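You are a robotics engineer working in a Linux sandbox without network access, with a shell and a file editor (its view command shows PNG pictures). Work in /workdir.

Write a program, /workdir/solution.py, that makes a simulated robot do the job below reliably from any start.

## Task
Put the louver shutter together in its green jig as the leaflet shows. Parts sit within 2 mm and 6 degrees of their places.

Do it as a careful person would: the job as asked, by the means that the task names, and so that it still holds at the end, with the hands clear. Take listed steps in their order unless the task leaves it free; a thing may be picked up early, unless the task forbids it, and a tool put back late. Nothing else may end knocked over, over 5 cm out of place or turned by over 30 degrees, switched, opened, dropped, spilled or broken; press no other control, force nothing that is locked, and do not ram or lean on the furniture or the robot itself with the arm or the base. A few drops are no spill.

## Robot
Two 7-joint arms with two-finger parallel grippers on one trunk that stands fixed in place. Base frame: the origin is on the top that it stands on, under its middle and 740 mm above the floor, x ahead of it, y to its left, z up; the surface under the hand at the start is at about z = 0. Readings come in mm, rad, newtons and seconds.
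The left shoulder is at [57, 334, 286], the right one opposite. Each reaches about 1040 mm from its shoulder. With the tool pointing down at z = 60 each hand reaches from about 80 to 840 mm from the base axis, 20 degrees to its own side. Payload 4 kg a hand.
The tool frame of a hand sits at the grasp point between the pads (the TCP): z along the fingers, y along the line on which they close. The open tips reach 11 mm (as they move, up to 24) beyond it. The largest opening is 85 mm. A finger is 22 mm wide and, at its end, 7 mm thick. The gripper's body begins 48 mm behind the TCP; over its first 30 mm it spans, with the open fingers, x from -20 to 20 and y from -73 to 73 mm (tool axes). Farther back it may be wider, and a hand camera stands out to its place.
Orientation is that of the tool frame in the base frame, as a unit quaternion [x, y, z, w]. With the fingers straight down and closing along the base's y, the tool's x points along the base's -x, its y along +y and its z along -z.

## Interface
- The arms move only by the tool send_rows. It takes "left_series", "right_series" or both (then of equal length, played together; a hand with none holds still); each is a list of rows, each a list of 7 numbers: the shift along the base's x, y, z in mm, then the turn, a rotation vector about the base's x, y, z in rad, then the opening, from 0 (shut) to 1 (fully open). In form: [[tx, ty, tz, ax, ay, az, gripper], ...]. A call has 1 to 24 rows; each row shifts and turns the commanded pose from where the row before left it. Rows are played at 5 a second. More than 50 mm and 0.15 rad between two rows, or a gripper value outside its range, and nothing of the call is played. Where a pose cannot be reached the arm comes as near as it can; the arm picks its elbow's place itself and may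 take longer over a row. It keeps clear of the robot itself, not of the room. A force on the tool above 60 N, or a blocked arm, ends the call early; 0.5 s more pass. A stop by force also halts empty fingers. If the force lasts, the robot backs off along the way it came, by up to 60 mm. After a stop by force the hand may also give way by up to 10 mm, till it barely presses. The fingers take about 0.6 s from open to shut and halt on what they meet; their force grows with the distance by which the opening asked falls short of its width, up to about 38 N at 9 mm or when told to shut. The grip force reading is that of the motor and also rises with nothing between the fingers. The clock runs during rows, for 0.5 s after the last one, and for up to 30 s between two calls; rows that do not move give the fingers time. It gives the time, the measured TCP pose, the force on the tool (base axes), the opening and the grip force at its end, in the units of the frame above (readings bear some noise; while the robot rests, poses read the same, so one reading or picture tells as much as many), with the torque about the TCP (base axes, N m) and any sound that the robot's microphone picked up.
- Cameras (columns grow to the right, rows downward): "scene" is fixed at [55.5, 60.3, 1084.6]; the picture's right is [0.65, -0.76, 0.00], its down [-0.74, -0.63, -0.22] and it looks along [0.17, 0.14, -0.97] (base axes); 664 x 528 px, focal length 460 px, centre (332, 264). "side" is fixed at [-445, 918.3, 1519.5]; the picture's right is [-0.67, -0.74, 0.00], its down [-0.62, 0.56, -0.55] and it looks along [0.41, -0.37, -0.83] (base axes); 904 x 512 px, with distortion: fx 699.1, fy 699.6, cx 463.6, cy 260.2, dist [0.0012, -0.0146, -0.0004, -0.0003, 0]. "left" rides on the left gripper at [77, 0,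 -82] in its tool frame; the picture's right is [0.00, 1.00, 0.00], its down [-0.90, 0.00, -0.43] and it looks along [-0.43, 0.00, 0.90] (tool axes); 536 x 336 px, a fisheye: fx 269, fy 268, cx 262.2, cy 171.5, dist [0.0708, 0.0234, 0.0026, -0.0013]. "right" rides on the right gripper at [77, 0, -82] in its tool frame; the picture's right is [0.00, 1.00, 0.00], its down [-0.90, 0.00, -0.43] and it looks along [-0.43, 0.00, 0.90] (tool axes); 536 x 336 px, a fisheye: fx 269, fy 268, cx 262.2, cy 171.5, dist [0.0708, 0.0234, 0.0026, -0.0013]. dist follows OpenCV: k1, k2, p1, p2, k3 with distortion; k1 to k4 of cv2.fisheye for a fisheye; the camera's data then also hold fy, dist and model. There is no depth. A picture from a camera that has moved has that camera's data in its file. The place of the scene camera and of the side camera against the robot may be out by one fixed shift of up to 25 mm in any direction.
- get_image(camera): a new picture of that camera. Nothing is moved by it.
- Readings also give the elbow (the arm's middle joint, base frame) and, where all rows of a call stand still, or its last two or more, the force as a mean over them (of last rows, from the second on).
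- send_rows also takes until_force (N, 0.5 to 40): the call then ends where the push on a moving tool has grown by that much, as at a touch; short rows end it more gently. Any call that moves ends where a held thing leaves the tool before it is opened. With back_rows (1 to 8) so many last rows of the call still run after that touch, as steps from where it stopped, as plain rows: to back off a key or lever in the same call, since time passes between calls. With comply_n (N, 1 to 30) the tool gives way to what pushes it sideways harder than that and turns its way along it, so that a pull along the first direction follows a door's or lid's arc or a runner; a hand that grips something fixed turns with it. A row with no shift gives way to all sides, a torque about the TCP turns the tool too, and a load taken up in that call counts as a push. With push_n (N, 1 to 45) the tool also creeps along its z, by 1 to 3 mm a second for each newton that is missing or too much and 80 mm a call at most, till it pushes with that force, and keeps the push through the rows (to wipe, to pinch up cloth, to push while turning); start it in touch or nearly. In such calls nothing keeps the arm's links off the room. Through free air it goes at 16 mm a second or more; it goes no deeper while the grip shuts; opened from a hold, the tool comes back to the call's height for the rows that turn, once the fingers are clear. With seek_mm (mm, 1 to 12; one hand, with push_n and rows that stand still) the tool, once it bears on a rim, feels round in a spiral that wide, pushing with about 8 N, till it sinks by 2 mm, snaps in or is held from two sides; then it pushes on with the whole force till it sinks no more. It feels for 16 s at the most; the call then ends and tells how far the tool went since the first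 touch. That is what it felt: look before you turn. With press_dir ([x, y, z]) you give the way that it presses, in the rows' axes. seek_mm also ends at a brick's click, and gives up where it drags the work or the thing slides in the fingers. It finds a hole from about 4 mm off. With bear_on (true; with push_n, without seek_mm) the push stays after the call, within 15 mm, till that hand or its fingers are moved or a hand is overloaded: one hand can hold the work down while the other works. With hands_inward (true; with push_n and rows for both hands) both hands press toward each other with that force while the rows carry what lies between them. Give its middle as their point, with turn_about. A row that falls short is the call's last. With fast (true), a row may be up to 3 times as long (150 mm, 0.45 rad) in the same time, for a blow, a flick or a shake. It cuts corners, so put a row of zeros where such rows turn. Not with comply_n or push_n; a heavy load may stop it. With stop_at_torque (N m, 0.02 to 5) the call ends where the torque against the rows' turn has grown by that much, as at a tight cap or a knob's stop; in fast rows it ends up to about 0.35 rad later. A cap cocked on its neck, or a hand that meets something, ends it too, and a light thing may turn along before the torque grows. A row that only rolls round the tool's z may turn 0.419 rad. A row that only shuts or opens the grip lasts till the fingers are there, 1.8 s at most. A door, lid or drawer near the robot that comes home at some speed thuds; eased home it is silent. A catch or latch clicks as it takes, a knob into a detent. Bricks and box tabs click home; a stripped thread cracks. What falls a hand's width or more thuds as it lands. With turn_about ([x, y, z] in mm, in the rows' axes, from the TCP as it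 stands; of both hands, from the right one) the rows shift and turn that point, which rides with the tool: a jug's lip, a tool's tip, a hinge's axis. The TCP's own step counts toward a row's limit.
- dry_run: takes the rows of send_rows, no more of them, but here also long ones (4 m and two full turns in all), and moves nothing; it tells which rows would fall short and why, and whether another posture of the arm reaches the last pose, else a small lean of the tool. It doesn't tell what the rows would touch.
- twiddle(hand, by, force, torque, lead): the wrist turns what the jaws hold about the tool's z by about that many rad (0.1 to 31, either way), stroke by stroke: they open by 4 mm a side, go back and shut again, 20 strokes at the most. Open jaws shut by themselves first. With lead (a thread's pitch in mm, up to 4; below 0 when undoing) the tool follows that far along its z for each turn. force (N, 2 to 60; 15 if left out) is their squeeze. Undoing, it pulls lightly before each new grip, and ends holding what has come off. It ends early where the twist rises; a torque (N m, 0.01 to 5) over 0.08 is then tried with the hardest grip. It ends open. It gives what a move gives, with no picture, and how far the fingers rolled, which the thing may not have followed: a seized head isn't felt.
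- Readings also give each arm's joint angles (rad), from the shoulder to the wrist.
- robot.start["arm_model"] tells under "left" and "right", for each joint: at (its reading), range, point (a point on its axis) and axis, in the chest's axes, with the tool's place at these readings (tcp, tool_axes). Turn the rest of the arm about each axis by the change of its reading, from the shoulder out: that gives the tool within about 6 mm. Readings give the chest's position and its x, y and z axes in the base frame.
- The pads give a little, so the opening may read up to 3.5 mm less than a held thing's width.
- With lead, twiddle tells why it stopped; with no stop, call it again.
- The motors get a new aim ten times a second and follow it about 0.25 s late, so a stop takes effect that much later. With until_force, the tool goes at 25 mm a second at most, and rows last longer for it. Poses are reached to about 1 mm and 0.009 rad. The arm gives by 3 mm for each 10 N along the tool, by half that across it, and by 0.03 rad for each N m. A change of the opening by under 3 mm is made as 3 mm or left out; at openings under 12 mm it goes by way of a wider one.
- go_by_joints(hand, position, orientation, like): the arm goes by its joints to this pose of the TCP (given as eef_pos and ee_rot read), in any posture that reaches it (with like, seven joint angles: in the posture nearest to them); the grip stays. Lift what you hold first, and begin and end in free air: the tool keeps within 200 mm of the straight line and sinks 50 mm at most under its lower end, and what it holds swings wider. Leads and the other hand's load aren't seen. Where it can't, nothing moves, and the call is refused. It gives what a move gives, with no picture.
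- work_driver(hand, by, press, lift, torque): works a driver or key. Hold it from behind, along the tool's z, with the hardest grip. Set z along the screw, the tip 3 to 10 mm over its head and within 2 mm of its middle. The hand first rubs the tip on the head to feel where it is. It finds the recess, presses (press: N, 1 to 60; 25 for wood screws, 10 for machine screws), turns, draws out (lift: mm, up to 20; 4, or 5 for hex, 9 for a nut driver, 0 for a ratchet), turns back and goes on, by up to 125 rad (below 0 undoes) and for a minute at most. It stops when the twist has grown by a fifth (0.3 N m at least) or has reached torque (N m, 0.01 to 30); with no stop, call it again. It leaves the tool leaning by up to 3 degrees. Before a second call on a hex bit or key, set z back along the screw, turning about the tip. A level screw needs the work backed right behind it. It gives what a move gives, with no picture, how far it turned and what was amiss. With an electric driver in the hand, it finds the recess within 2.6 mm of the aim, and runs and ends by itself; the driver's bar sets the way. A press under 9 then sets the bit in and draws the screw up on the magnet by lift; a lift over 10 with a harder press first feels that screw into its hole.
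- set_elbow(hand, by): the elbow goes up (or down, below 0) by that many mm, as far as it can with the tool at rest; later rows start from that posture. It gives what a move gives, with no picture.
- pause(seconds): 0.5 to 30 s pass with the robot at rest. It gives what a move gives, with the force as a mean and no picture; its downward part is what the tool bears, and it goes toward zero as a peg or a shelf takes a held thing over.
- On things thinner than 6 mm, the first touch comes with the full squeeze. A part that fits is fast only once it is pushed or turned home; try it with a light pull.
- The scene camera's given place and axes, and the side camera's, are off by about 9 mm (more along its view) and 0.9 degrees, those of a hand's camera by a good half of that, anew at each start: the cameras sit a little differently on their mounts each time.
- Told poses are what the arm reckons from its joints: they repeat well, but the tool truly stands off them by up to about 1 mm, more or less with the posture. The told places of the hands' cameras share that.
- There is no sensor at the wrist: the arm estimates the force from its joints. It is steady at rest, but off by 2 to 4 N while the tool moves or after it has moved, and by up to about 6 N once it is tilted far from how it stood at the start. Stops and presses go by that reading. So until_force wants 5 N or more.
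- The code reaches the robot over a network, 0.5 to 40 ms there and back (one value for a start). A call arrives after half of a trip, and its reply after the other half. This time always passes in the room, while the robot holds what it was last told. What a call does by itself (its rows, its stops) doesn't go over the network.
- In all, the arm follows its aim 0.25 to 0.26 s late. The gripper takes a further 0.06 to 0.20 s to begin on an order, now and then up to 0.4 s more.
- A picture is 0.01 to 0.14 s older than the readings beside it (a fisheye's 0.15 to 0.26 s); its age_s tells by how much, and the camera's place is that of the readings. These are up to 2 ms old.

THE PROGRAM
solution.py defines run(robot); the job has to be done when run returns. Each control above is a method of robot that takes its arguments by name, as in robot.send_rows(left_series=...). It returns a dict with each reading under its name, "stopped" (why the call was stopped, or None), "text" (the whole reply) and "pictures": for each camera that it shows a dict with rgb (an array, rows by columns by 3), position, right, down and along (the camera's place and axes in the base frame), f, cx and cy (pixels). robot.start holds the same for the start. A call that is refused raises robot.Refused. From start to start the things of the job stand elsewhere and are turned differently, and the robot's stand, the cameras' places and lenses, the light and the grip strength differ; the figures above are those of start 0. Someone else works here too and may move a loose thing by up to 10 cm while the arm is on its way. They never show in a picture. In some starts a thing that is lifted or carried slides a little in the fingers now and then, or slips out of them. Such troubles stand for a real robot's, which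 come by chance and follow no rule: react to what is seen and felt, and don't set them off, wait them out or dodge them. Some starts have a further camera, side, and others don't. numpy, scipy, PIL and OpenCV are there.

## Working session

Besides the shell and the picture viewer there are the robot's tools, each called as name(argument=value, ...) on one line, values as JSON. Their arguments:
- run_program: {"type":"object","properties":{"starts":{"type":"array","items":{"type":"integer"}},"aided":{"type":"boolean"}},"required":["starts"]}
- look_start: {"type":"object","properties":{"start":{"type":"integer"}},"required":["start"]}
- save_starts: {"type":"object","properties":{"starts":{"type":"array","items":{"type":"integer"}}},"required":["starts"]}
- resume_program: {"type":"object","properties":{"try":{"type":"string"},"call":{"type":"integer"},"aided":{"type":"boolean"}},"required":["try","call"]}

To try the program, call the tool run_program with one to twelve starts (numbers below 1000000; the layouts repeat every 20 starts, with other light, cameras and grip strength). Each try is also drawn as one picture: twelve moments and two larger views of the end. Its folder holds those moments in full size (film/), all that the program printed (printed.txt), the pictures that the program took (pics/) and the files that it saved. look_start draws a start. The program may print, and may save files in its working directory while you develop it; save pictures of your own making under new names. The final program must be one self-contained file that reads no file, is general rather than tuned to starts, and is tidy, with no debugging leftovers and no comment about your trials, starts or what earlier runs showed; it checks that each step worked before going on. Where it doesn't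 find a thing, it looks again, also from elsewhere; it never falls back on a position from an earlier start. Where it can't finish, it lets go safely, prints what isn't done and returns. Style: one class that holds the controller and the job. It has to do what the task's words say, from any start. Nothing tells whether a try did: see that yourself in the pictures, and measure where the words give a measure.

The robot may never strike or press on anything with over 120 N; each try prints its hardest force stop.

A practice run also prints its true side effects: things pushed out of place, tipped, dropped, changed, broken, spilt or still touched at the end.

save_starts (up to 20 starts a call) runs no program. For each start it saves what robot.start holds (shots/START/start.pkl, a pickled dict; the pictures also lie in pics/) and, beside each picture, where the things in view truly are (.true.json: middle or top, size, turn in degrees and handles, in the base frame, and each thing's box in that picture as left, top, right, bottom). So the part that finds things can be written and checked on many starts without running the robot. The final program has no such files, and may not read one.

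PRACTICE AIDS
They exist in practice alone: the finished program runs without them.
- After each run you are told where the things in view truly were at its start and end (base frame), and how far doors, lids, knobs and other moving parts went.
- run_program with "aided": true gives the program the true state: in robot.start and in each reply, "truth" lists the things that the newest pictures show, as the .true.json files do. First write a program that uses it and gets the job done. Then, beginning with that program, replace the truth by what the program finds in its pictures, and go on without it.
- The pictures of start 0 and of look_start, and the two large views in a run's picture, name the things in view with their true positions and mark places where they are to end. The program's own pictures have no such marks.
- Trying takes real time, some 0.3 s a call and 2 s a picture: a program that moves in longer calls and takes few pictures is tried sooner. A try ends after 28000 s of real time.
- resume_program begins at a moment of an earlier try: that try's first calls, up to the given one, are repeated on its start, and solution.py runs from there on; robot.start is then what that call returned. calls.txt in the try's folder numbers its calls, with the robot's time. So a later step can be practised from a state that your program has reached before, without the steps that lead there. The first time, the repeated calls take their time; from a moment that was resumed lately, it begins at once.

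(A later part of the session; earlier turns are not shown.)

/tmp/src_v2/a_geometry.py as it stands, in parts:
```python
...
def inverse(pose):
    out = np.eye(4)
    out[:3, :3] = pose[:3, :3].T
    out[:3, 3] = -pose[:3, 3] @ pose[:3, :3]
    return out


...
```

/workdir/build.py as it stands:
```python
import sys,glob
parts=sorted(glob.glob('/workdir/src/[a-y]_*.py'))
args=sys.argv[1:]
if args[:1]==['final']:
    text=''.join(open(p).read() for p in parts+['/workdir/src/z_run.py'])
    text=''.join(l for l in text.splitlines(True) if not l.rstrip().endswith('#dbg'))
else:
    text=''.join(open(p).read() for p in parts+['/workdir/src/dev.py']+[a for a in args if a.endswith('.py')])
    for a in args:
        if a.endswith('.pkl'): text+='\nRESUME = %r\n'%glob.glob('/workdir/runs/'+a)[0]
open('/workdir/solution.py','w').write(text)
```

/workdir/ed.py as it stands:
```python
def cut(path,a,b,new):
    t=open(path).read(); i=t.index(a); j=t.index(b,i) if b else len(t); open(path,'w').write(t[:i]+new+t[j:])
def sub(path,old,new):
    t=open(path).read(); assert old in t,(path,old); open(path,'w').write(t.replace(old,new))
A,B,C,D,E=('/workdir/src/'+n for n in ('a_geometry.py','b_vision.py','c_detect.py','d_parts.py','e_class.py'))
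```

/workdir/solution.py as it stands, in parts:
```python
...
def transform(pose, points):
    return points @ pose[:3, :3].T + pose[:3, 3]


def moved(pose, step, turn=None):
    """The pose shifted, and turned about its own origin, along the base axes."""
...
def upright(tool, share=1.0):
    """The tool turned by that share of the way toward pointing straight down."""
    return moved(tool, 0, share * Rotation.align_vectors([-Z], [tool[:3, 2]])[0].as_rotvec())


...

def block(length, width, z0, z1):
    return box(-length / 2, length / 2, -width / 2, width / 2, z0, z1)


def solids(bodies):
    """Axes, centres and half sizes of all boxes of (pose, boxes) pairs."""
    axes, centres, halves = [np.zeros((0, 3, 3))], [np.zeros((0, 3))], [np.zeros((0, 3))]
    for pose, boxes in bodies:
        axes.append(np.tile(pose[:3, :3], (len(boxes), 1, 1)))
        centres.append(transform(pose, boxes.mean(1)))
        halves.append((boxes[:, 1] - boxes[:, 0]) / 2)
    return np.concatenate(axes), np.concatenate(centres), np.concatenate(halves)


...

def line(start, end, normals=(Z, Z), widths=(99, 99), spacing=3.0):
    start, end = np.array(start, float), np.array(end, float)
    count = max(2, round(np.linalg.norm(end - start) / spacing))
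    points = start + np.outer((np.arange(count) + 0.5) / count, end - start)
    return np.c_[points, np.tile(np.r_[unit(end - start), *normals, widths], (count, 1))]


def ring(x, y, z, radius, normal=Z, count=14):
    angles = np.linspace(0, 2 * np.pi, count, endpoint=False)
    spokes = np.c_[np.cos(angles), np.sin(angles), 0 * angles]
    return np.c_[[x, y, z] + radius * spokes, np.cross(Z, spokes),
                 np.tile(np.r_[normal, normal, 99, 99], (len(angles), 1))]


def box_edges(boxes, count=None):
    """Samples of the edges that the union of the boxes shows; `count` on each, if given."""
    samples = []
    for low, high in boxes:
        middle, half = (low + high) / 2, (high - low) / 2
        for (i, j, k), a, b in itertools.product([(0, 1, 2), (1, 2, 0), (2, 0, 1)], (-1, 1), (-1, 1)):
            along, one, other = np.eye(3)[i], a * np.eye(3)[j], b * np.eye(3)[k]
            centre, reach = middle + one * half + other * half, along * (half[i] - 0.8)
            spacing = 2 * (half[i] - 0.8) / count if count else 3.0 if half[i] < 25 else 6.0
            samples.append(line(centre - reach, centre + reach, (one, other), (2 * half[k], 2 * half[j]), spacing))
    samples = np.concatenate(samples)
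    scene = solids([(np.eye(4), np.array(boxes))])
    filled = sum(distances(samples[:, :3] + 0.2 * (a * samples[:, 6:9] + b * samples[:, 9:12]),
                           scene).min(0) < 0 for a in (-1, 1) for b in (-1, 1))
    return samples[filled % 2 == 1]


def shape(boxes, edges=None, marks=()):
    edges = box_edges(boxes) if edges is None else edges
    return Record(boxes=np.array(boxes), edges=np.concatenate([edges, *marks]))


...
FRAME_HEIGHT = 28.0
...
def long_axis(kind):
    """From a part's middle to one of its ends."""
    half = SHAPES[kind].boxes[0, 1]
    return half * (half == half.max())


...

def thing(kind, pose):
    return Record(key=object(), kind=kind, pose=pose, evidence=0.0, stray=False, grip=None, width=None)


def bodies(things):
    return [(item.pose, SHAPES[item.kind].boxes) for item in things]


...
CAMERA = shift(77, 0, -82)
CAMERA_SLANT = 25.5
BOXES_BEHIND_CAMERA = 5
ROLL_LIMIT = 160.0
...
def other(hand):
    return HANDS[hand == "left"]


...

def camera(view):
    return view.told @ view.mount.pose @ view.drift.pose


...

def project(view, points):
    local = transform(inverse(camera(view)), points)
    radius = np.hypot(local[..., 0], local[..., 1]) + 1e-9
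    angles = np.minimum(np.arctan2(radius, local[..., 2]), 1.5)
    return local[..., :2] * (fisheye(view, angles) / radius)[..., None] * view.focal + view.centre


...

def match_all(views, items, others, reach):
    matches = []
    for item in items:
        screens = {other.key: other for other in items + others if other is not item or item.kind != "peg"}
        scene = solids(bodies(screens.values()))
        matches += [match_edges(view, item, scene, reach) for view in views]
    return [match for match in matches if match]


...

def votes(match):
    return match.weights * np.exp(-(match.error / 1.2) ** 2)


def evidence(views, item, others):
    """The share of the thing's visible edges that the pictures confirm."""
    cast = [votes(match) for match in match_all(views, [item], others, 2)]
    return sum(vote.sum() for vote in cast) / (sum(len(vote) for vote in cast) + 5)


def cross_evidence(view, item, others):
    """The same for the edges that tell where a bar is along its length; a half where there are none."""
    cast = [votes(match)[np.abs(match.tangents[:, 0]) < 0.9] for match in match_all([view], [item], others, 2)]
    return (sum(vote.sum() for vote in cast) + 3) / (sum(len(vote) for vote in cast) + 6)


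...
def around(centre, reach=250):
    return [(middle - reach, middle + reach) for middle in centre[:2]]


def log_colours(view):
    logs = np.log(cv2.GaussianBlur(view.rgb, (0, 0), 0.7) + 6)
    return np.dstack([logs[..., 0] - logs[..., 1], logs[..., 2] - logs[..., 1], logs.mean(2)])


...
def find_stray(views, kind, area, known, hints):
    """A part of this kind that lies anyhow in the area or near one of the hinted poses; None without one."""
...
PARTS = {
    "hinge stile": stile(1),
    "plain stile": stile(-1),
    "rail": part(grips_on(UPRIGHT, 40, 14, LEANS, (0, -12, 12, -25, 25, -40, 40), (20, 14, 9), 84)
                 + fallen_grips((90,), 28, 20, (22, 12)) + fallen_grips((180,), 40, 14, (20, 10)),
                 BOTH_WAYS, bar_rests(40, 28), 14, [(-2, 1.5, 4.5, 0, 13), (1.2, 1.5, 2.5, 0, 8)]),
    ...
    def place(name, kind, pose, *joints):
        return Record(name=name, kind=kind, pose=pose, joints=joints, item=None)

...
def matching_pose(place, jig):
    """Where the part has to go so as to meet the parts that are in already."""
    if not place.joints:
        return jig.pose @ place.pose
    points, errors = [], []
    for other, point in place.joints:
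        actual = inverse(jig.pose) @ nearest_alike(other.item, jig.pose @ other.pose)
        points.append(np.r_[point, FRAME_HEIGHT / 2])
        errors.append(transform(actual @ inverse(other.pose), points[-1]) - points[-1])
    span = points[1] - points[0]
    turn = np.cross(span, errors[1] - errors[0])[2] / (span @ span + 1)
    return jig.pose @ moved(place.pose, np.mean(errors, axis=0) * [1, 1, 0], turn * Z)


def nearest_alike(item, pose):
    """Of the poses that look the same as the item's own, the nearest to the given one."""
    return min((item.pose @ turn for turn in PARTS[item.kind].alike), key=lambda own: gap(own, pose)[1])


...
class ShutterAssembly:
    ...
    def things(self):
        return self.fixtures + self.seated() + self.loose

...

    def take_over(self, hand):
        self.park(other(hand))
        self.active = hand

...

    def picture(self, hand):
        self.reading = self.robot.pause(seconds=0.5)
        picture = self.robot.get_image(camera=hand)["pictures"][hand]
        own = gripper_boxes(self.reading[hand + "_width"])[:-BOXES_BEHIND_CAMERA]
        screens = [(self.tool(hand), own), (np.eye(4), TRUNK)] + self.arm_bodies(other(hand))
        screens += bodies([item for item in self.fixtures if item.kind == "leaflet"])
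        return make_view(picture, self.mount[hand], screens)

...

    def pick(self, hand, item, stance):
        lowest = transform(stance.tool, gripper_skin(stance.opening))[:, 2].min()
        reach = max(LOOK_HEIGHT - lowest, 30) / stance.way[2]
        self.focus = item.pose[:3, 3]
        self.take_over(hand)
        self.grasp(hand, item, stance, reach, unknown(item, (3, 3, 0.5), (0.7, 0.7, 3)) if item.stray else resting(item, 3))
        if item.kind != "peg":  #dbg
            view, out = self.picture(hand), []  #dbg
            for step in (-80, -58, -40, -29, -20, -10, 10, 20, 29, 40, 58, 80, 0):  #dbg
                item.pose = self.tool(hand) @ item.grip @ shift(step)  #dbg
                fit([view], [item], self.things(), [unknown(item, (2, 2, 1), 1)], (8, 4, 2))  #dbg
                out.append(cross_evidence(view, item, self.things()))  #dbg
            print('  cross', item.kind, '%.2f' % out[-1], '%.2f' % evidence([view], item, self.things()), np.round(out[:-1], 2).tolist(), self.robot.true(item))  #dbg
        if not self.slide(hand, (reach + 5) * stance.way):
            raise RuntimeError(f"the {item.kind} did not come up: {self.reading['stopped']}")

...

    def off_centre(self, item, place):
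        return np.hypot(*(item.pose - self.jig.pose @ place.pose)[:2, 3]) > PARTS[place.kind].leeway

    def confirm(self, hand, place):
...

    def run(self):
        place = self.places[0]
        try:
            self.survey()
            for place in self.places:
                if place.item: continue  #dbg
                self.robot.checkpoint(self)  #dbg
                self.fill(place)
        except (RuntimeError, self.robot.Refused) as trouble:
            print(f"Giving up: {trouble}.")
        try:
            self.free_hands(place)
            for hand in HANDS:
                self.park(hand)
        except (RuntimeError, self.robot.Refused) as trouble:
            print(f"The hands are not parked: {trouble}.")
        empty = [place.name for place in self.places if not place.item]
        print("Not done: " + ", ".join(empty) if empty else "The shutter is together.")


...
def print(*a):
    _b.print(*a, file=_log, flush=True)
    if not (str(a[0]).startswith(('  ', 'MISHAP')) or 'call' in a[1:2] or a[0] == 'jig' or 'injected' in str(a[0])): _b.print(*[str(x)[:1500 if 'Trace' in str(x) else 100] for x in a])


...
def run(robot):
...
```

```bash
cd /workdir; python3 build.py final; wc solution.py; awk 'length>120 {print FILENAME":"FNR": "length": "$0}' solution.py; python3 - <<'EOF'
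import ast,re
t=open('/workdir/solution.py').read(); tree=ast.parse(t)
names=[]
for n in tree.body:
    if isinstance(n,(ast.FunctionDef,ast.ClassDef)): names.append(n.name)
    if isinstance(n,ast.ClassDef): names+=[m.name for m in n.body if isinstance(m,ast.FunctionDef)]
    if isinstance(n,ast.Assign): names+=[x.id for tg in n.targets for x in ast.walk(tg) if isinstance(x,ast.Name)]
    if isinstance(n,(ast.Import,ast.ImportFrom)): names+=[a.asname or a.name for a in n.names]
print('unused',[n for n in names if len(re.findall(r'\b'+n+r'\b',t))<2])
for f in ast.walk(tree):
    if isinstance(f,ast.FunctionDef):
        st={x.id for x in ast.walk(f) if isinstance(x,ast.Name) and isinstance(x.ctx,ast.Store)}|{a.arg for a in f.args.args}
        ld={x.id for x in ast.walk(f) if isinstance(x,ast.Name) and isinstance(x.ctx,ast.Load)}
        if st-ld-{'_','self'}: print(f.name,'unused locals',st-ld-{'_','self'})
        if st&set(names): print(f.name,'shadows',st&set(names))
print('no doc',[f.name for f in ast.walk(tree) if isinstance(f,ast.FunctionDef) and not ast.get_docstring(f)])
EOF
```

```text
 1861 11478 93652 solution.py
solution.py:1049: 125:         target = random.normal(430, 90), random.uniform(*sorted((start[1, 3], goal[1, 3]))) + random.normal(0, 40), end[2, 3]
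solution.py:1349: 125:             item = find_stray(views, place.kind, around(centre, long_axis(item.kind).max() + 50), self.things(), [item.pose])
solution.py:1355: 133:                 if aside < 3 and height < (PARTS["peg"].entry - 6 if item.kind == "peg" else 3) and not self.off_centre(item, empty):
unused ['CAMERA_SLANT', '__init__']
upright shadows {'tool'}
solids shadows {'bodies'}
box_edges shadows {'other'}
bodies shadows {'things'}
make_view shadows {'picture'}
match_edges shadows {'rows'}
match_all shadows {'other'}
unexplained shadows {'votes'}
grips_on shadows {'tool'}
matching_pose shadows {'other'}
stance_at shadows {'tool'}
best_stance shadows {'rise'}
follow shadows {'rows'}
arm_bodies shadows {'tool'}
picture shadows {'picture'}
adopt_stray shadows {'rise'}
endings shadows {'endings'}
picks shadows {'choice'}
plan_handover shadows {'choice', 'endings', 'plan', 'tool'}
best_plan shadows {'choice', 'endings', 'plan'}
plan shadows {'endings'}
ways_out shadows {'plan'}
pushes shadows {'rise', 'tool'}
slide shadows {'tool'}
hand_over shadows {'meeting'}
put_aside shadows {'endings', 'plan', 'tool'}
measure_load shadows {'tool'}
station_over shadows {'tool'}
inspect shadows {'rise'}
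press shadows {'tool'}
bring shadows {'plan'}
no doc ['shift', 'spin', 'transform', 'wrap', 'unit', 'box', 'block', 'line', 'ring', 'shape', 'holes', 'thing', 'bodies', 'other', 'shoulder', 'camera', 'fisheye', 'project', 'match_all', 'votes', 'around', 'log_colours', 'outline', 'bar_rests', 'stile', 'gripper_skin', 'run', 'best_of', 'worth', 'green_at_lettering', 'place', 'lifted', 'strayed', 'over', '__init__', 'seated', 'things', 'tool', 'rows', 'arm_bodies', 'park', 'take_over', 'picture', 'any_grips', 'set_opening', 'holds', 'pick', 'off_centre', 'run', 'free', 'leg', 'height']
```

```bash
cd /workdir; head -30 runs/030_start29/printed.txt; head -30 runs/030_start20/printed.txt; python3 - <<'EOF'
from ed import *
sub(A,"CAMERA_SLANT = 25.5\n","")
sub(A,'''def solids(bodies):
    """Axes, centres and half sizes of all boxes of (pose, boxes) pairs."""''','''def solids(pairs):
    """Axes, centres and half sizes of all boxes of (pose, boxes) pairs."""''')
sub(A,"    for pose, boxes in bodies:\n","    for pose, boxes in pairs:\n")
sub(A,'''        along, one, other = np.eye(3)[i], a * np.eye(3)[j], b * np.eye(3)[k]
            centre, reach = middle + one * half + other * half, along * (half[i] - 0.8)''','''        along, one, two = np.eye(3)[i], a * np.eye(3)[j], b * np.eye(3)[k]
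            centre, reach = middle + one * half + two * half, along * (half[i] - 0.8)''')
sub(A,"(one, other), (2 * half[k]","(one, two), (2 * half[k]")
sub(B,"screens = {other.key: other for other in items + others if other is not item or item.kind != \"peg\"}","screens = {screen.key: screen for screen in items + others if screen is not item or item.kind != \"peg\"}")
sub(B,"def match_all(views, items, others, reach):\n",'def match_all(views, items, others, reach):\n    """The matches of each item in each view; the items and the others may hide edges."""\n')
sub(B,"def votes(match):\n    return","def agreement(match):\n    \"\"\"How well the picture confirms each sample, from 0 to 1.\"\"\"\n    return")
sub(B,'''    cast = [votes(match) for match in match_all(views, [item], others, 2)]
    return sum(vote.sum() for vote in cast) / (sum(len(vote) for vote in cast) + 5)''','''    votes = [agreement(match) for match in match_all(views, [item], others, 2)]
    return sum(vote.sum() for vote in votes) / (sum(len(vote) for vote in votes) + 5)''')
sub(B,'''    cast = [votes(match)[np.abs(match.tangents[:, 0]) < 0.9] for match in match_all([view], [item], others, 2)]
    return (sum(vote.sum() for vote in cast) + 3) / (sum(len(vote) for vote in cast) + 6)''','''    votes = [agreement(match)[np.abs(match.tangents[:, 0]) < 0.9] for match in match_all([view], [item], others, 2)]
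    return (sum(vote.sum() for vote in votes) + 3) / (sum(len(vote) for vote in votes) + 6)''')
sub(D,'''    for other, point in place.joints:
        actual = inverse(jig.pose) @ nearest_alike(other.item, jig.pose @ other.pose)
        points.append(np.r_[point, FRAME_HEIGHT / 2])
        errors.append(transform(actual @ inverse(other.pose), points[-1]) - points[-1])''','''    for earlier, point in place.joints:
        actual = inverse(jig.pose) @ nearest_alike(earlier.item, jig.pose @ earlier.pose)
        points.append(np.r_[point, FRAME_HEIGHT / 2])
        errors.append(transform(actual @ inverse(earlier.pose), points[-1]) - points[-1])''')
sub(D,'''        target = random.normal(430, 90), random.uniform(*sorted((start[1, 3], goal[1, 3]))) + random.normal(0, 40), end[2, 3]
        return upright(moved(end, spread * (target - end[:3, 3]), spread * random.normal(0, 1.2) * Z),''','''        x, y = random.normal(430, 90), random.uniform(*sorted((start[1, 3], goal[1, 3]))) + random.normal(0, 40)
        return upright(moved(end, spread * ((x, y, end[2, 3]) - end[:3, 3]), spread * random.normal(0, 1.2) * Z),''')
sub(E,'''            item = find_stray(views, place.kind, around(centre, long_axis(item.kind).max() + 50), self.things(), [item.pose])
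''','''            area = around(centre, long_axis(item.kind).max() + 50)
            item = find_stray(views, place.kind, area, self.things(), [item.pose])
''')
sub(E,'''                if aside < 3 and height < (PARTS["peg"].entry - 6 if item.kind == "peg" else 3) and not self.off_centre(item, empty):
''','''                if aside < 3 and height < (entry - 6 if item.kind == "peg" else 3) and not self.off_centre(item, empty):
''')
sub(A,"def line(start, end, normals=(Z, Z), widths=(99, 99), spacing=3.0):\n",'def line(start, end, normals=(Z, Z), widths=(99, 99), spacing=3.0):\n    """Samples along a straight edge."""\n')
sub(A,"def ring(x, y, z, radius, normal=Z, count=14):\n",'def ring(x, y, z, radius, normal=Z, count=14):\n    """Samples round the rim of a hole."""\n')
sub(A,"def block(length, width, z0, z1):\n",'def block(length, width, z0, z1):\n    """A box round the z axis."""\n')
sub(A,"def shape(boxes, edges=None, marks=()):\n",'def shape(boxes, edges=None, marks=()):\n    """Boxes to keep clear of, and edge samples to look for."""\n')
sub(A,"def thing(kind, pose):\n",'def thing(kind, pose):\n    """A stray thing may lie anyhow; a held one has a grip (its pose in the tool frame) and a gripped width."""\n')
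sub(A,"def bodies(things):\n",'def bodies(things):\n    """The things as (pose, boxes) pairs."""\n')
sub(B,"def camera(view):\n",'def camera(view):\n    """The told pose of the camera, corrected for its mount and for the arm\'s error at that picture."""\n')
sub(B,"def project(view, points):\n",'def project(view, points):\n    """The pixels at which points of the base frame appear."""\n')
sub(C,"def log_colours(view):\n",'def log_colours(view):\n    """Redness, blueness and lightness of each pixel."""\n')
sub(E,"    def pick(self, hand, item, stance):\n",'    def pick(self, hand, item, stance):\n        """Take hold of a part and lift it over the table\'s clutter."""\n')
sub(E,"    def take_over(self, hand):\n",'    def take_over(self, hand):\n        """Clear the room for this hand."""\n')
sub(E,"    def picture(self, hand):\n",'    def picture(self, hand):\n        """A view from the hand\'s camera, once the arm is at rest."""\n')
sub(E,"    def off_centre(self, item, place):\n",'    def off_centre(self, item, place):\n        """Whether the part\'s middle is too far from its place in the jig."""\n')
sub(E,"    def run(self):\n",'    def run(self):\n        """Fill the places in the leaflet\'s order, take the hands away and tell how it went."""\n')
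EOF
python3 build.py final; awk 'length>120 {print FILENAME":"FNR": "length": "$0}' solution.py; python3 -c "import solution"; python3 build.py
```

```text
plain stile: the left hand did not get through: stopped in row 4 (left hand): the held thing left the tool; the commanded pose is now the measured one
slat 1: the slat did not come up: stopped in row 3 (right hand): the held thing left the tool; the commanded pose is now the measured one
slat 1: the slat did not come up: stopped in row 3 (left hand): the held thing left the tool; the commanded pose is now the measured one
The shutter is together.
peg 2: the right hand did not get through: stopped in row 6 (right hand): the held thing left the tool; the commanded pose is now the measured one
slat 6: the left hand did not get through: stopped in row 12 (left hand): the held thing left the tool; the commanded pose is now the measured one
slat 7: there was no way to take hold of the slat
slat 7: no slat is to be seen
slat 7: no slat is to be seen
slat 7: no slat is to be seen
slat 7: no slat is to be seen
slat 7: no slat is to be seen
slat 7: no slat is to be seen
slat 7: no slat is to be seen
Giving up: slat 7 could not be put in.
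Not done: slat 7, cover 1, cover 2
```

run_program(starts=[60,61,62,63,64,65])

```text
start 60: the program ran to its end; ended at 1077 s after 551 calls; force stops 0; side effects: none; picture: runs/035_start60/film.png
truly, at the start (base frame, mm): hinge stile middle [205.0, 453.0, 14.0], turned 174.0 degrees; plain stile middle [284.0, 532.0, 14.0], turned 177.0 degrees; shutter rail middle [339.0, -200.0, 14.0], turned 176.0 degrees; cover strip middle [277.0, 590.0, 5.0], turned 0.0 degrees; shutter rail middle [520.0, -81.0, 14.0], turned -79.0 degrees; cover strip middle [319.0, 653.0, 5.0], turned 0.0 degrees; corner peg middle [336.0, -14.0, 19.0], turned 83.0 degrees; corner peg middle [262.0, 12.0, 19.0], turned 154.0 degrees; corner peg middle [366.0, -59.0, 19.0], turned 104.0 degrees; corner peg middle [349.0, 18.0, 19.0], turned -73.0 degrees; louver slat middle [202.0, -26.0, 22.0], turned -90.0 degrees; louver slat middle [202.0, -54.0, 22.0], turned -90.0 degrees; louver slat middle [202.0, -82.0, 22.0], turned -90.0 degrees; louver slat middle [202.0, -110.0, 22.0], turned -90.0 degrees; louver slat middle [202.0, -138.0, 22.0], turned -90.0 degrees; louver slat middle [202.0, -166.0, 22.0], turned -90.0 degrees
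truly, at the end (base frame, mm): hinge stile middle [156.0, 220.0, 26.0], turned -90.0 degrees; plain stile middle [315.0, 220.0, 26.0], turned -90.0 degrees; shutter rail middle [237.0, 90.0, 26.0], turned -90.0 degrees; cover strip middle [277.0, 590.0, 5.0], turned 0.0 degrees; shutter rail middle [237.0, 351.0, 26.0], turned 91.0 degrees; cover strip middle [319.0, 653.0, 5.0], turned 0.0 degrees; corner peg middle [315.0, 352.0, 45.0], turned 90.0 degrees; corner peg middle [159.0, 350.0, 34.0], turned 34.0 degrees; corner peg middle [366.0, -59.0, 19.0], turned 104.0 degrees; corner peg middle [158.0, 90.0, 34.0], turned -57.0 degrees; louver slat middle [202.0, -26.0, 22.0], turned -90.0 degrees; louver slat middle [202.0, -54.0, 22.0], turned -90.0 degrees; louver slat middle [202.0, -82.0, 22.0], turned -90.0 degrees; louver slat middle [202.0, -110.0, 22.0], turned -90.0 degrees; louver slat middle [202.0, -138.0, 22.0], turned -90.0 degrees; louver slat middle [202.0, -166.0, 22.0], turned -90.0 degrees
peg 3: it is not in its place
peg 3: it is not in its place
peg 3: it is not in its place
peg 3: it is not in its place
peg 3: it is not in its place
peg 3: it is not in its place
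peg 3: it is not in its place
peg 3: it is not in its place
Giving up: peg 3 could not be put in.
Not done: peg 3, peg 4, slat 1, slat 2, slat 3, slat 4, slat 5, slat 6, slat 7, cover 1, cover 2
calls 551 real 620 cpu 141 robot t 1077.4

start 61: the program ran to its end; ended at 912 s after 597 calls; force stops 0; side effects: none; picture: runs/035_start61/film.png
truly, at the start (base frame, mm): hinge stile middle [379.0, 398.0, 14.0], turned -178.0 degrees; plain stile middle [486.0, 472.0, 14.0], turned -4.0 degrees; shutter rail middle [419.0, -162.0, 14.0], turned 4.0 degrees; cover strip middle [393.0, 536.0, 5.0], turned 1.0 degrees; shutter rail middle [554.0, -214.0, 14.0], turned 139.0 degrees; cover strip middle [295.0, 620.0, 5.0], turned 168.0 degrees; corner peg middle [430.0, -40.0, 19.0], turned -44.0 degrees; corner peg middle [111.0, -21.0, 19.0], turned 143.0 degrees; corner peg middle [355.0, -31.0, 19.0], turned -152.0 degrees; corner peg middle [315.0, -16.0, 19.0], turned 136.0 degrees; louver slat middle [302.0, -76.0, 22.0], turned -90.0 degrees; louver slat middle [302.0, -104.0, 22.0], turned -90.0 degrees; louver slat middle [302.0, -132.0, 22.0], turned -90.0 degrees; louver slat middle [302.0, -160.0, 22.0], turned -90.0 degrees; louver slat middle [302.0, -188.0, 22.0], turned -90.0 degrees; louver slat middle [302.0, -216.0, 22.0], turned -90.0 degrees
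truly, at the end (base frame, mm): hinge stile middle [256.0, 170.0, 26.0], turned -90.0 degrees; plain stile middle [415.0, 170.0, 26.0], turned -90.0 degrees; shutter rail middle [337.0, 300.0, 26.0], turned -90.0 degrees; cover strip middle [415.0, 170.0, 45.0], turned -90.0 degrees; shutter rail middle [337.0, 40.0, 26.0], turned 90.0 degrees; cover strip middle [259.0, 171.0, 45.0], turned 90.0 degrees; corner peg middle [415.0, 300.0, 34.0], turned -78.0 degrees; corner peg middle [416.0, 40.0, 34.0], turned -147.0 degrees; corner peg middle [259.0, 41.0, 34.0], turned -147.0 degrees; corner peg middle [259.0, 300.0, 34.0], turned 34.0 degrees; louver slat middle [338.0, 257.0, 28.0], turned -90.0 degrees; louver slat middle [337.0, 228.0, 28.0], turned -90.0 degrees; louver slat middle [337.0, 199.0, 28.0], turned -90.0 degrees; louver slat middle [337.0, 170.0, 28.0], turned -90.0 degrees; louver slat middle [336.0, 141.0, 28.0], turned -90.0 degrees; louver slat middle [337.0, 112.0, 28.0], turned -90.0 degrees
The shutter is together.
calls 597 real 604 cpu 93 robot t 911.9

start 62: the program ran to its end; ended at 952 s after 643 calls; force stops 0; side effects: none; picture: runs/035_start62/film.png
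truly, at the start (base frame, mm): hinge stile middle [336.0, 248.0, 14.0], turned -173.0 degrees; plain stile middle [392.0, 334.0, 14.0], turned 179.0 degrees; shutter rail middle [425.0, -278.0, 14.0], turned -3.0 degrees; cover strip middle [333.0, 390.0, 5.0], turned 1.0 degrees; shutter rail middle [544.0, -366.0, 14.0], turned -153.0 degrees; cover strip middle [324.0, 499.0, 5.0], turned -173.0 degrees; corner peg middle [489.0, -180.0, 19.0], turned 100.0 degrees; corner peg middle [210.0, -32.0, 19.0], turned -62.0 degrees; corner peg middle [482.0, -95.0, 19.0], turned -34.0 degrees; corner peg middle [465.0, 94.0, 19.0], turned -44.0 degrees; louver slat middle [302.0, -226.0, 22.0], turned -90.0 degrees; louver slat middle [302.0, -254.0, 22.0], turned -90.0 degrees; louver slat middle [302.0, -282.0, 22.0], turned -90.0 degrees; louver slat middle [302.0, -310.0, 22.0], turned -90.0 degrees; louver slat middle [302.0, -338.0, 22.0], turned -90.0 degrees; louver slat middle [302.0, -366.0, 22.0], turned -90.0 degrees
truly, at the end (base frame, mm): hinge stile middle [256.0, 20.0, 26.0], turned -90.0 degrees; plain stile middle [415.0, 20.0, 26.0], turned -90.0 degrees; shutter rail middle [337.0, 150.0, 26.0], turned -90.0 degrees; cover strip middle [415.0, 20.0, 45.0], turned -90.0 degrees; shutter rail middle [337.0, -111.0, 26.0], turned -90.0 degrees; cover strip middle [259.0, 21.0, 45.0], turned 90.0 degrees; corner peg middle [415.0, -111.0, 34.0], turned 155.0 degrees; corner peg middle [259.0, 150.0, 34.0], turned -98.0 degrees; corner peg middle [259.0, -110.0, 34.0], turned -119.0 degrees; corner peg middle [415.0, 150.0, 34.0], turned -11.0 degrees; louver slat middle [338.0, 106.0, 28.0], turned -90.0 degrees; louver slat middle [338.0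, 77.0, 28.0], turned -90.0 degrees; louver slat middle [338.0, 48.0, 28.0], turned -90.0 degrees; louver slat middle [338.0, 19.0, 28.0], turned -90.0 degrees; louver slat middle [338.0, -10.0, 28.0], turned -90.0 degrees; louver slat middle [338.0, -39.0, 28.0], turned -90.0 degrees
hinge stile: the hinge stile is not where it was
The shutter is together.
calls 643 real 628 cpu 88 robot t 952.0

start 63: the program ran to its end; ended at 939 s after 613 calls; force stops 0; side effects: none; picture: runs/035_start63/film.png
truly, at the start (base frame, mm): hinge stile middle [335.0, 257.0, 14.0], turned -177.0 degrees; plain stile middle [306.0, 343.0, 14.0], turned 178.0 degrees; shutter rail middle [445.0, -295.0, 14.0], turned 1.0 degrees; cover strip middle [308.0, 415.0, 5.0], turned 1.0 degrees; shutter rail middle [515.0, -327.0, 14.0], turned -3.0 degrees; cover strip middle [330.0, 515.0, 5.0], turned 12.0 degrees; corner peg middle [515.0, 141.0, 19.0], turned -10.0 degrees; corner peg middle [654.0, -231.0, 19.0], turned -62.0 degrees; corner peg middle [507.0, -185.0, 19.0], turned 98.0 degrees; corner peg middle [395.0, -354.0, 19.0], turned 39.0 degrees; louver slat middle [302.0, -226.0, 22.0], turned -90.0 degrees; louver slat middle [302.0, -254.0, 22.0], turned -90.0 degrees; louver slat middle [302.0, -282.0, 22.0], turned -90.0 degrees; louver slat middle [302.0, -310.0, 22.0], turned -90.0 degrees; louver slat middle [302.0, -338.0, 22.0], turned -90.0 degrees; louver slat middle [302.0, -366.0, 22.0], turned -90.0 degrees
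truly, at the end (base frame, mm): hinge stile middle [256.0, 20.0, 26.0], turned -90.0 degrees; plain stile middle [415.0, 20.0, 26.0], turned -90.0 degrees; shutter rail middle [337.0, 150.0, 26.0], turned -90.0 degrees; cover strip middle [415.0, 19.0, 45.0], turned -90.0 degrees; shutter rail middle [337.0, -110.0, 26.0], turned -90.0 degrees; cover strip middle [260.0, 21.0, 45.0], turned -90.0 degrees; corner peg middle [259.0, 150.0, 34.0], turned 11.0 degrees; corner peg middle [415.0, 149.0, 34.0], turned 169.0 degrees; corner peg middle [259.0, -110.0, 34.0], turned 101.0 degrees; corner peg middle [415.0, -111.0, 34.0], turned 33.0 degrees; louver slat middle [337.0, 106.0, 28.0], turned -90.0 degrees; louver slat middle [338.0, 77.0, 28.0], turned -90.0 degrees; louver slat middle [337.0, 48.0, 28.0], turned -90.0 degrees; louver slat middle [337.0, 19.0, 28.0], turned -90.0 degrees; louver slat middle [336.0, -10.0, 28.0], turned -90.0 degrees; louver slat middle [337.0, -39.0, 28.0], turned -90.0 degrees
cover 1: the fingers did not get the cover
The shutter is together.
calls 613 real 619 cpu 89 robot t 939.2

start 64: the program ran to its end; ended at 937 s after 612 calls; force stops 0; side effects: none; picture: runs/035_start64/film.png
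truly, at the start (base frame, mm): hinge stile middle [301.0, 343.0, 14.0], turned 175.0 degrees; plain stile middle [330.0, 412.0, 14.0], turned -179.0 degrees; shutter rail middle [370.0, -267.0, 14.0], turned -4.0 degrees; cover strip middle [268.0, 518.0, 5.0], turned -3.0 degrees; shutter rail middle [515.0, -272.0, 14.0], turned -177.0 degrees; cover strip middle [316.0, 591.0, 5.0], turned -2.0 degrees; corner peg middle [193.0, -77.0, 19.0], turned -52.0 degrees; corner peg middle [430.0, 165.0, 5.0], turned -90.0 degrees; corner peg middle [507.0, -129.0, 19.0], turned 65.0 degrees; corner peg middle [426.0, -87.0, 19.0], turned -100.0 degrees; louver slat middle [252.0, -126.0, 22.0], turned -90.0 degrees; louver slat middle [252.0, -154.0, 22.0], turned -90.0 degrees; louver slat middle [252.0, -182.0, 22.0], turned -90.0 degrees; louver slat middle [252.0, -210.0, 22.0], turned -90.0 degrees; louver slat middle [252.0, -238.0, 22.0], turned -90.0 degrees; louver slat middle [252.0, -266.0, 22.0], turned -90.0 degrees
truly, at the end (base frame, mm): hinge stile middle [206.0, 120.0, 26.0], turned -90.0 degrees; plain stile middle [365.0, 120.0, 26.0], turned -90.0 degrees; shutter rail middle [287.0, 250.0, 26.0], turned -90.0 degrees; cover strip middle [365.0, 119.0, 45.0], turned -90.0 degrees; shutter rail middle [287.0, -11.0, 26.0], turned 90.0 degrees; cover strip middle [209.0, 119.0, 45.0], turned -90.0 degrees; corner peg middle [209.0, 250.0, 34.0], turned -122.0 degrees; corner peg middle [365.0, -10.0, 34.0], turned -103.0 degrees; corner peg middle [365.0, 250.0, 34.0], turned 57.0 degrees; corner peg middle [209.0, -10.0, 34.0], turned -57.0 degrees; louver slat middle [287.0, 206.0, 28.0], turned -90.0 degrees; louver slat middle [287.0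, 177.0, 28.0], turned -90.0 degrees; louver slat middle [288.0, 148.0, 28.0], turned -90.0 degrees; louver slat middle [288.0, 119.0, 28.0], turned -90.0 degrees; louver slat middle [287.0, 90.0, 28.0], turned -90.0 degrees; louver slat middle [288.0, 61.0, 28.0], turned -90.0 degrees
The shutter is together.
calls 612 real 611 cpu 89 robot t 937.2

start 65: the program ran to its end; ended at 920 s after 605 calls; force stops 0; side effects: none; picture: runs/035_start65/film.png
truly, at the start (base frame, mm): hinge stile middle [325.0, 349.0, 14.0], turned 174.0 degrees; plain stile middle [344.0, 426.0, 14.0], turned 177.0 degrees; shutter rail middle [276.0, -367.0, 14.0], turned -101.0 degrees; cover strip middle [348.0, 532.0, 5.0], turned -16.0 degrees; shutter rail middle [580.0, -275.0, 14.0], turned -158.0 degrees; cover strip middle [295.0, 646.0, 5.0], turned -175.0 degrees; corner peg middle [459.0, -106.0, 19.0], turned 66.0 degrees; corner peg middle [298.0, -95.0, 19.0], turned 28.0 degrees; corner peg middle [414.0, 16.0, 19.0], turned 29.0 degrees; corner peg middle [464.0, 245.0, 19.0], turned -88.0 degrees; louver slat middle [252.0, -126.0, 22.0], turned -90.0 degrees; louver slat middle [252.0, -154.0, 22.0], turned -90.0 degrees; louver slat middle [252.0, -182.0, 22.0], turned -90.0 degrees; louver slat middle [252.0, -210.0, 22.0], turned -90.0 degrees; louver slat middle [252.0, -238.0, 22.0], turned -90.0 degrees; louver slat middle [252.0, -266.0, 22.0], turned -90.0 degrees
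truly, at the end (base frame, mm): hinge stile middle [206.0, 120.0, 26.0], turned -90.0 degrees; plain stile middle [365.0, 120.0, 26.0], turned -90.0 degrees; shutter rail middle [287.0, -10.0, 26.0], turned -90.0 degrees; cover strip middle [365.0, 120.0, 45.0], turned -90.0 degrees; shutter rail middle [287.0, 250.0, 26.0], turned -90.0 degrees; cover strip middle [209.0, 121.0, 45.0], turned 90.0 degrees; corner peg middle [365.0, -11.0, 34.0], turned 121.0 degrees; corner peg middle [209.0, -10.0, 34.0], turned 33.0 degrees; corner peg middle [365.0, 250.0, 34.0], turned 101.0 degrees; corner peg middle [209.0, 251.0, 34.0], turned -24.0 degrees; louver slat middle [288.0, 207.0, 28.0], turned -90.0 degrees; louver slat middle [287.0, 178.0, 28.0], turned -90.0 degrees; louver slat middle [288.0, 149.0, 28.0], turned -90.0 degrees; louver slat middle [288.0, 120.0, 28.0], turned -90.0 degrees; louver slat middle [288.0, 91.0, 28.0], turned -90.0 degrees; louver slat middle [288.0, 62.0, 28.0], turned -90.0 degrees
The shutter is together.
calls 605 real 594 cpu 85 robot t 919.8
```

```bash
cd /workdir; grep -v "elbow\|found\|seen" runs/035_start60/log.txt | sed -n 1,100p | cut -c1-210 | awk '/^rail 1/,0' | head -75
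```

```text
rail 1 call 139 left cost 1.6 0.1 grip (-9.2 -0.0 19.1 | -180.0 24.0 -180.0) 50  cpu 0.8
  look 0.93 (519.6 -80.1 14.0 | -0.0 0.0 10.8) moved [-1.1  1.1  0. ] 
  gripped 40.0 21.7 [1.3, 0.9, 1.0] (-0.2 0.1 0.4 | 0.2 -0.2 -0.2)
  cross rail 0.83 
  in hand 0.87 (-0.1 -0.0 -0.1 | 0.1 0.3 0.0) 40.0 
  insert (-2.0 2.1 23.2 | 0.3 4.6 -0.0) -> (-2.6 2.1 13.2 | 0.3 4.6 -0.0) [0.8, 0.5, -1.6]
  insert (1.1 1.4 13.4 | 0.1 2.1 -0.1) -> (1.1 1.4 8.1 | -0.2 2.4 -0.0) [1.8, -0.4, -1.7]
  insert (0.6 -0.2 7.5 | 0.3 -0.3 -0.0) -> (0.2 -0.2 0.2 | 0.3 -0.0 -0.0) [1.2, 0.4, 2.6]
  in hand 0.82 (-0.3 0.1 0.0 | -0.1 -0.1 -0.0) 40.0 
  centred [-0.4  0.4] [-0.4  0.4] [-0.1 -0.3] [1.2, 0.4, 2.6]
  confirm 0.88 (0.4 -0.5 -0.1 | 0.1 0.1 -0.1) [0.6 0.1] 
rail 2 call 176 left cost 0.9 0.4 grip (-4.7 0.0 18.3 | -180.0 12.0 -180.0) 50  cpu 0.6
  look 0.92 (338.5 -199.0 14.0 | -0.0 -0.0 85.8) moved [-0.7  1.1  0. ] 
  gripped 40.0 21.6 [1.7, 0.6, -1.3] (-0.2 -0.4 -0.4 | 0.1 -0.0 0.1)
  cross rail 0.81 
  in hand 0.86 (-0.9 0.7 -0.3 | -0.1 0.2 0.0) 40.0 
  insert (1.3 1.4 23.6 | -0.1 -4.3 0.2) -> (1.4 1.6 12.6 | -0.1 -4.5 0.2) [1.0, -0.3, -0.3]
  insert (-1.2 1.2 12.3 | -0.1 -2.5 0.0) -> (-1.0 1.5 8.7 | -0.1 -2.4 0.0) [-2.0, -0.2, 0.9]
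  insert (0.4 -0.2 8.8 | 0.1 0.2 0.0) -> (0.5 -0.4 0.4 | -0.1 0.2 0.0) [1.4, 0.6, 5.5]
  in hand 0.9 (-0.1 0.4 -0.4 | 0.1 -0.2 0.0) 40.0 
  centred [0.3 0.2] [0.3 0.2] [ 0.1 -0.4] [1.4, 0.6, 5.4]
  confirm 0.9 (0.1 0.4 0.2 | 0.1 -0.1 -0.0) [0.5 0.3] 
peg 1 call 208 right cost 1.2 0.0 grip (4.5 -4.5 28.4 | 180.0 15.0 -45.0) 19.7  cpu 1.3
  look 0.87 (262.7 11.4 19.0 | 0.0 0.0 110.1) moved [ 0.1 -0.5 -0. ] 
  gripped 10.0 21.1 [-1.7, -2.4, 0.3] (-0.1 -0.5 -0.2 | -0.0 0.0 -0.2)
  in hand 0.87 (-0.2 -0.2 0.1 | -0.1 -0.1 -0.0) 10.0 
  insert (0.7 0.1 36.6 | -0.2 -0.1 -0.0) -> (1.0 0.0 11.8 | -0.2 -0.2 -0.0) [0.6, -1.0, -0.5]
  press -0.2 [-2.2, -4.1, 9.8] 
peg 2 call 234 right cost 0.0 0.0 grip (0.0 0.0 26.4 | 180.0 0.0 -0.0) 19.7  cpu 0.3
  look 0.93 (350.1 17.8 19.0 | 0.0 0.0 56.3) moved [ 0.4 -0.6 -0. ] 
  gripped 10.0 21.6 [0.9, -2.3, -0.3] (-0.3 0.2 0.1 | -0.0 0.3 0.1)
  in hand 0.8 (-0.2 -0.2 0.7 | 0.4 0.2 -0.0) 10.0 
  insert (-0.0 -0.4 37.6 | -0.2 -0.0 0.1) -> (-0.2 -0.1 12.0 | -0.4 -0.0 0.1) [1.2, -1.5, 0.4]
  press -0.7 [-1.1, -4.5, 18.5] 
peg 3 call 251 left cost 0.9 0.0 grip (-1.6 -6.1 28.4 | -180.0 15.0 -105.0) 19.7  cpu 0.2
  look 0.91 (335.0 -13.4 19.0 | 0.0 0.0 53.7) moved [-0.9  0.6 -0. ] 
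  gripped 10.0 22.2 [1.4, 1.2, 0.4] (0.2 -0.6 0.5 | 0.1 0.1 -0.0)
  in hand 0.87 (-0.1 0.1 0.8 | 0.7 0.3 0.0) 10.0 
   [272] stopped in row 17 (left hand): the force on the tool changed by as much as was asked; the 
  insert (0.8 0.7 38.3 | 0.0 -0.1 -0.0) -> (1.7 0.4 23.0 | 0.0 -0.1 -0.0) [0.1, -1.9, -1.5]
   [273] stopped in row 2 (left hand): it sank and bears again, or is held from two sides; the comm
  seek [ -0.9   5.5 -18.3] [4.538, -4.712]
the left tool went since the first touch: [-1.3, 5.5, -17.6]

   [281] stopped in row 16 (left hand): the force on the tool changed by as much as was asked; the 
  press 10.5 [1.0, 0.8, 3.8] 
peg 3: it is not in its place
MISHAP at call 282 left (315.2 350.5 117.2 | 179.8 -0.2 0.0) {'peg'}
  stray peg [33] [(0.74, '(313.5 354.1 44.1 | 3.3 -2.0 28.9)'), (0.54, '(313.5 353.3 54.2 | 5.0 -2.3 23.2)')]
  flat 0.59 (313.6 353.5 45.6 | 0.0 -0.0 29.2)
  stray peg [36, 12] [(0.77, '(313.5 354.2 43.8 | 2.4 -3.3 52.4)'), (0.25, '(327.7 340.1 17.2 | -101.8 86.6 -10.1)')]
  flat 0.6 (313.6 353.4 45.6 | 0.0 -0.0 53.1)
  adopted 
peg 3 call 303 right cost 1.1 0.1 grip (-6.1 -1.6 28.4 | 180.0 -15.0 15.0) 19.7  cpu 0.1
  look 0.47 (314.8 353.9 43.8 | 3.0 -3.1 52.9) moved [ 1.3 -0.3  0. ] 
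  gripped 10.0 22.3 [0.0, -0.7, -1.2] (0.4 0.3 0.0 | -0.4 0.1 -0.0)
  in hand 0.54 (-0.8 -0.7 1.1 | -1.8 4.8 -0.0) 10.0 
  insert (-0.1 0.2 37.9 | -0.0 -0.1 0.2) -> (-0.1 0.3 12.4 | -0.0 -0.1 0.2) [2.3, -1.3, 1.1]
  press 10.9 [-1.8, -4.4, 22.4] 
peg 3: it is not in its place
MISHAP at call 329 right (316.0 353.2 97.0 | -179.9 -5.0 75.1) {'peg'}
  stray peg [185, 23, 22, 17, 15] [(0.63, '(315.2 351.2 43.9 | 4.9 4.2 -29.7)'), (0.48, '(315.5 350.1 53.6 | 174.5 -2.3 167.3)')]
  flat 0.41 (315.4 350.1 45.6 | 0.0 0.0 -30.0)
  stray peg [328, 49, 34, 21, 20] [(0.69, '(315.4 351.2 43.7 | 3.8 5.0 -50.0)'), (0.44, '(315.4 350.2 52.4 | 179.8 -6.0 105.7)')]
  flat 0.43 (315.5 350.0 45.6 | 0.0 0.0 -50.4)
  adopted 
peg 3 call 353 right cost 2.3 0.1 grip (4.5 -4.5 28.4 | -180.0 -15.0 135.0) 19.7  cpu 0.1
  look 0.61 (315.7 351.3 43.6 | 4.0 4.8 -50.3) moved [ 0.3  0.2 -0.1] 
  gripped 10.0 22.2 [1.0, -1.5, -0.5] (-0.8 -0.2 -0.1 | 0.3 0.2 0.1)
  in hand 0.6 (0.6 -0.4 0.7 | -4.8 -5.3 0.3) 10.0 
  insert (0.0 0.6 37.6 | 0.2 -0.1 -0.1) -> (0.0 0.5 12.7 | 0.2 -0.1 -0.1) [0.4, -1.6, 1.8]
  press 10.6 [-1.6, -4.6, 23.0] 
peg 3: it is not in its place
```

```bash
cd /workdir; grep -B3 -A6 "  seek" runs/*/log.txt | grep "insert\|seek\|press\|in hand" | cut -c1-190; python3 - <<'EOF'
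import glob,re,numpy as np
rows=[]
for f in sorted(glob.glob('/workdir/runs/0[23]*/log.txt')):
    peg=False
    for l in open(f):
        if ' call ' in l and not l.startswith(('MISHAP',' ')): peg=l.startswith('peg')
        m=re.match(r'  insert \((\S+) (\S+) (\S+) .*-> \((\S+) (\S+) (\S+) ',l)
        if peg and m: rows.append([*map(float,m.groups())])
r=np.array(rows); print(len(r),'before',np.hypot(r[:,0],r[:,1]).mean(),np.percentile(np.hypot(r[:,0],r[:,1]),[50,90,99]),'after',np.percentile(np.hypot(r[:,3],r[:,4]),[50,90,99]),'stopped high',(r[:,5]>15).sum())
p=[float(m[1]) for f in sorted(glob.glob('/workdir/runs/0[23]*/log.txt')) for m in re.finditer(r'  press (\S+)',open(f).read())]
print(len(p),np.sort(p)[-22:])
EOF
```

```text
runs/033_start22/log.txt-  insert (-0.1 -0.5 36.6 | 0.0 -0.2 0.1) -> (-0.1 -0.7 22.6 | 0.0 -0.2 0.1) [-0.3, 0.6, 0.4]
runs/033_start22/log.txt:  seek [ -1.2  -0.5 -19.4] 5.411, -1.745]
runs/033_start22/log.txt-  press -0.8 [-1.2, 2.6, 16.9] true-est [-1.2  0.4  0. ] tilt 4
runs/033_start22/log.txt-  in hand 0.8 (0.1 -0.0 0.4 | -0.2 -0.1 0.0) 10.0 true-est [-0.7 -1.2  0.2] tilt 0
runs/033_start22/log.txt-  insert (0.1 -0.4 37.7 | 0.1 -0.2 -0.1) -> (0.3 0.0 22.5 | 0.1 -0.2 -0.1) [-1.3, -0.2, 0.7]
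runs/033_start22/log.txt:  seek [ -2.5   2.6 -18.7]  0.668, 1.541, -0.18, 1.379, 0.37]
runs/033_start22/log.txt-  press -0.8 [-3.0, 1.2, 19.0] true-est [ 0.4  0.3 -0. ] tilt 2
runs/033_start22/log.txt-  insert (0.3 -0.1 39.3 | 0.1 0.0 0.1) -> (0.5 -0.2 23.7 | 0.1 0.0 -0.0) [-1.5, -2.3, -0.3]
runs/033_start22/log.txt:  seek [ -0.3   0.1 -17.9] .363, -3.84]
runs/033_start22/log.txt-  press -0.3 [-4.5, -1.8, 19.9] true-est [1.4 0.1 0. ] tilt 3
runs/033_start25/log.txt-  insert (-0.1 0.1 33.0 | 0.1 0.0 0.1) -> (0.1 -1.0 24.1 | 0.1 0.0 0.1) [-0.1, 1.0, 1.8]
runs/033_start25/log.txt:  seek [ -4.   -0.1 -17.3] [3.84, -3.84]
runs/033_start25/log.txt-  press 10.9 [-0.6, 0.4, 3.5] true-est [  1.2   2.5 -11. ] tilt 176
runs/035_start60/log.txt-  insert (0.8 0.7 38.3 | 0.0 -0.1 -0.0) -> (1.7 0.4 23.0 | 0.0 -0.1 -0.0) [0.1, -1.9, -1.5]
runs/035_start60/log.txt:  seek [ -0.9   5.5 -18.3] [4.538, -4.712]
runs/035_start60/log.txt-  press 10.5 [1.0, 0.8, 3.8] 
runs/035_start60/log.txt-  insert (-0.0 0.0 35.2 | 0.3 0.3 -0.1) -> (0.9 -0.1 19.2 | 0.3 0.2 -0.1) [0.5, -0.3, -1.2]
runs/035_start60/log.txt:  seek [ -2.9   3.4 -15.4] [4.538, -4.712]
runs/035_start60/log.txt-  press 10.5 [0.7, -1.0, 2.2] 
runs/035_start60/log.txt-  insert (0.2 -0.2 35.9 | -0.1 0.0 0.1) -> (0.7 -0.2 18.3 | -0.1 0.0 0.1) [1.1, -1.5, -0.4]
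runs/035_start60/log.txt:  seek [ -1.9   2.6 -15.4] [4.538, -4.538]
runs/035_start60/log.txt-  press 10.4 [0.2, -0.8, 3.2] 
runs/035_start65/log.txt-  insert (0.4 0.4 37.0 | -0.2 0.1 0.2) -> (1.0 1.2 23.9 | 0.2 0.0 0.2) [0.4, 1.5, 1.1]
runs/035_start65/log.txt:  seek [ -1.4  -2.9 -20.5] .014, -2.967]
runs/035_start65/log.txt-  press -0.8 [-0.5, -0.9, 11.4] 
runs/035_start65/log.txt-  in hand 0.8 (-0.4 0.0 0.3 | -0.6 -0.3 0.0) 10.1 
runs/035_start65/log.txt-  insert (0.9 0.1 36.7 | -0.1 -0.1 -0.2) -> (0.6 0.2 22.4 | -0.1 -0.1 -0.2) [0.0, 0.9, -1.0]
runs/035_start65/log.txt:  seek [  0.   -1.5 -18.6] 12, 1.852, -0.009, 0.651, 0.541]
runs/035_start65/log.txt-  press -0.9 [-3.0, -1.4, 17.1] 
211 before 0.427556682265983 [0.41231056 0.67082039 1.05869351] after [0.63245553 3.0016662  4.82110772] stopped high 57
133 [-0.2 -0.2 -0.2 -0.2 -0.2 -0.2 -0.1 -0.1 -0.   0.1  0.1  0.1  0.2 10.3
 10.4 10.4 10.5 10.5 10.5 10.6 10.9 10.9]
```

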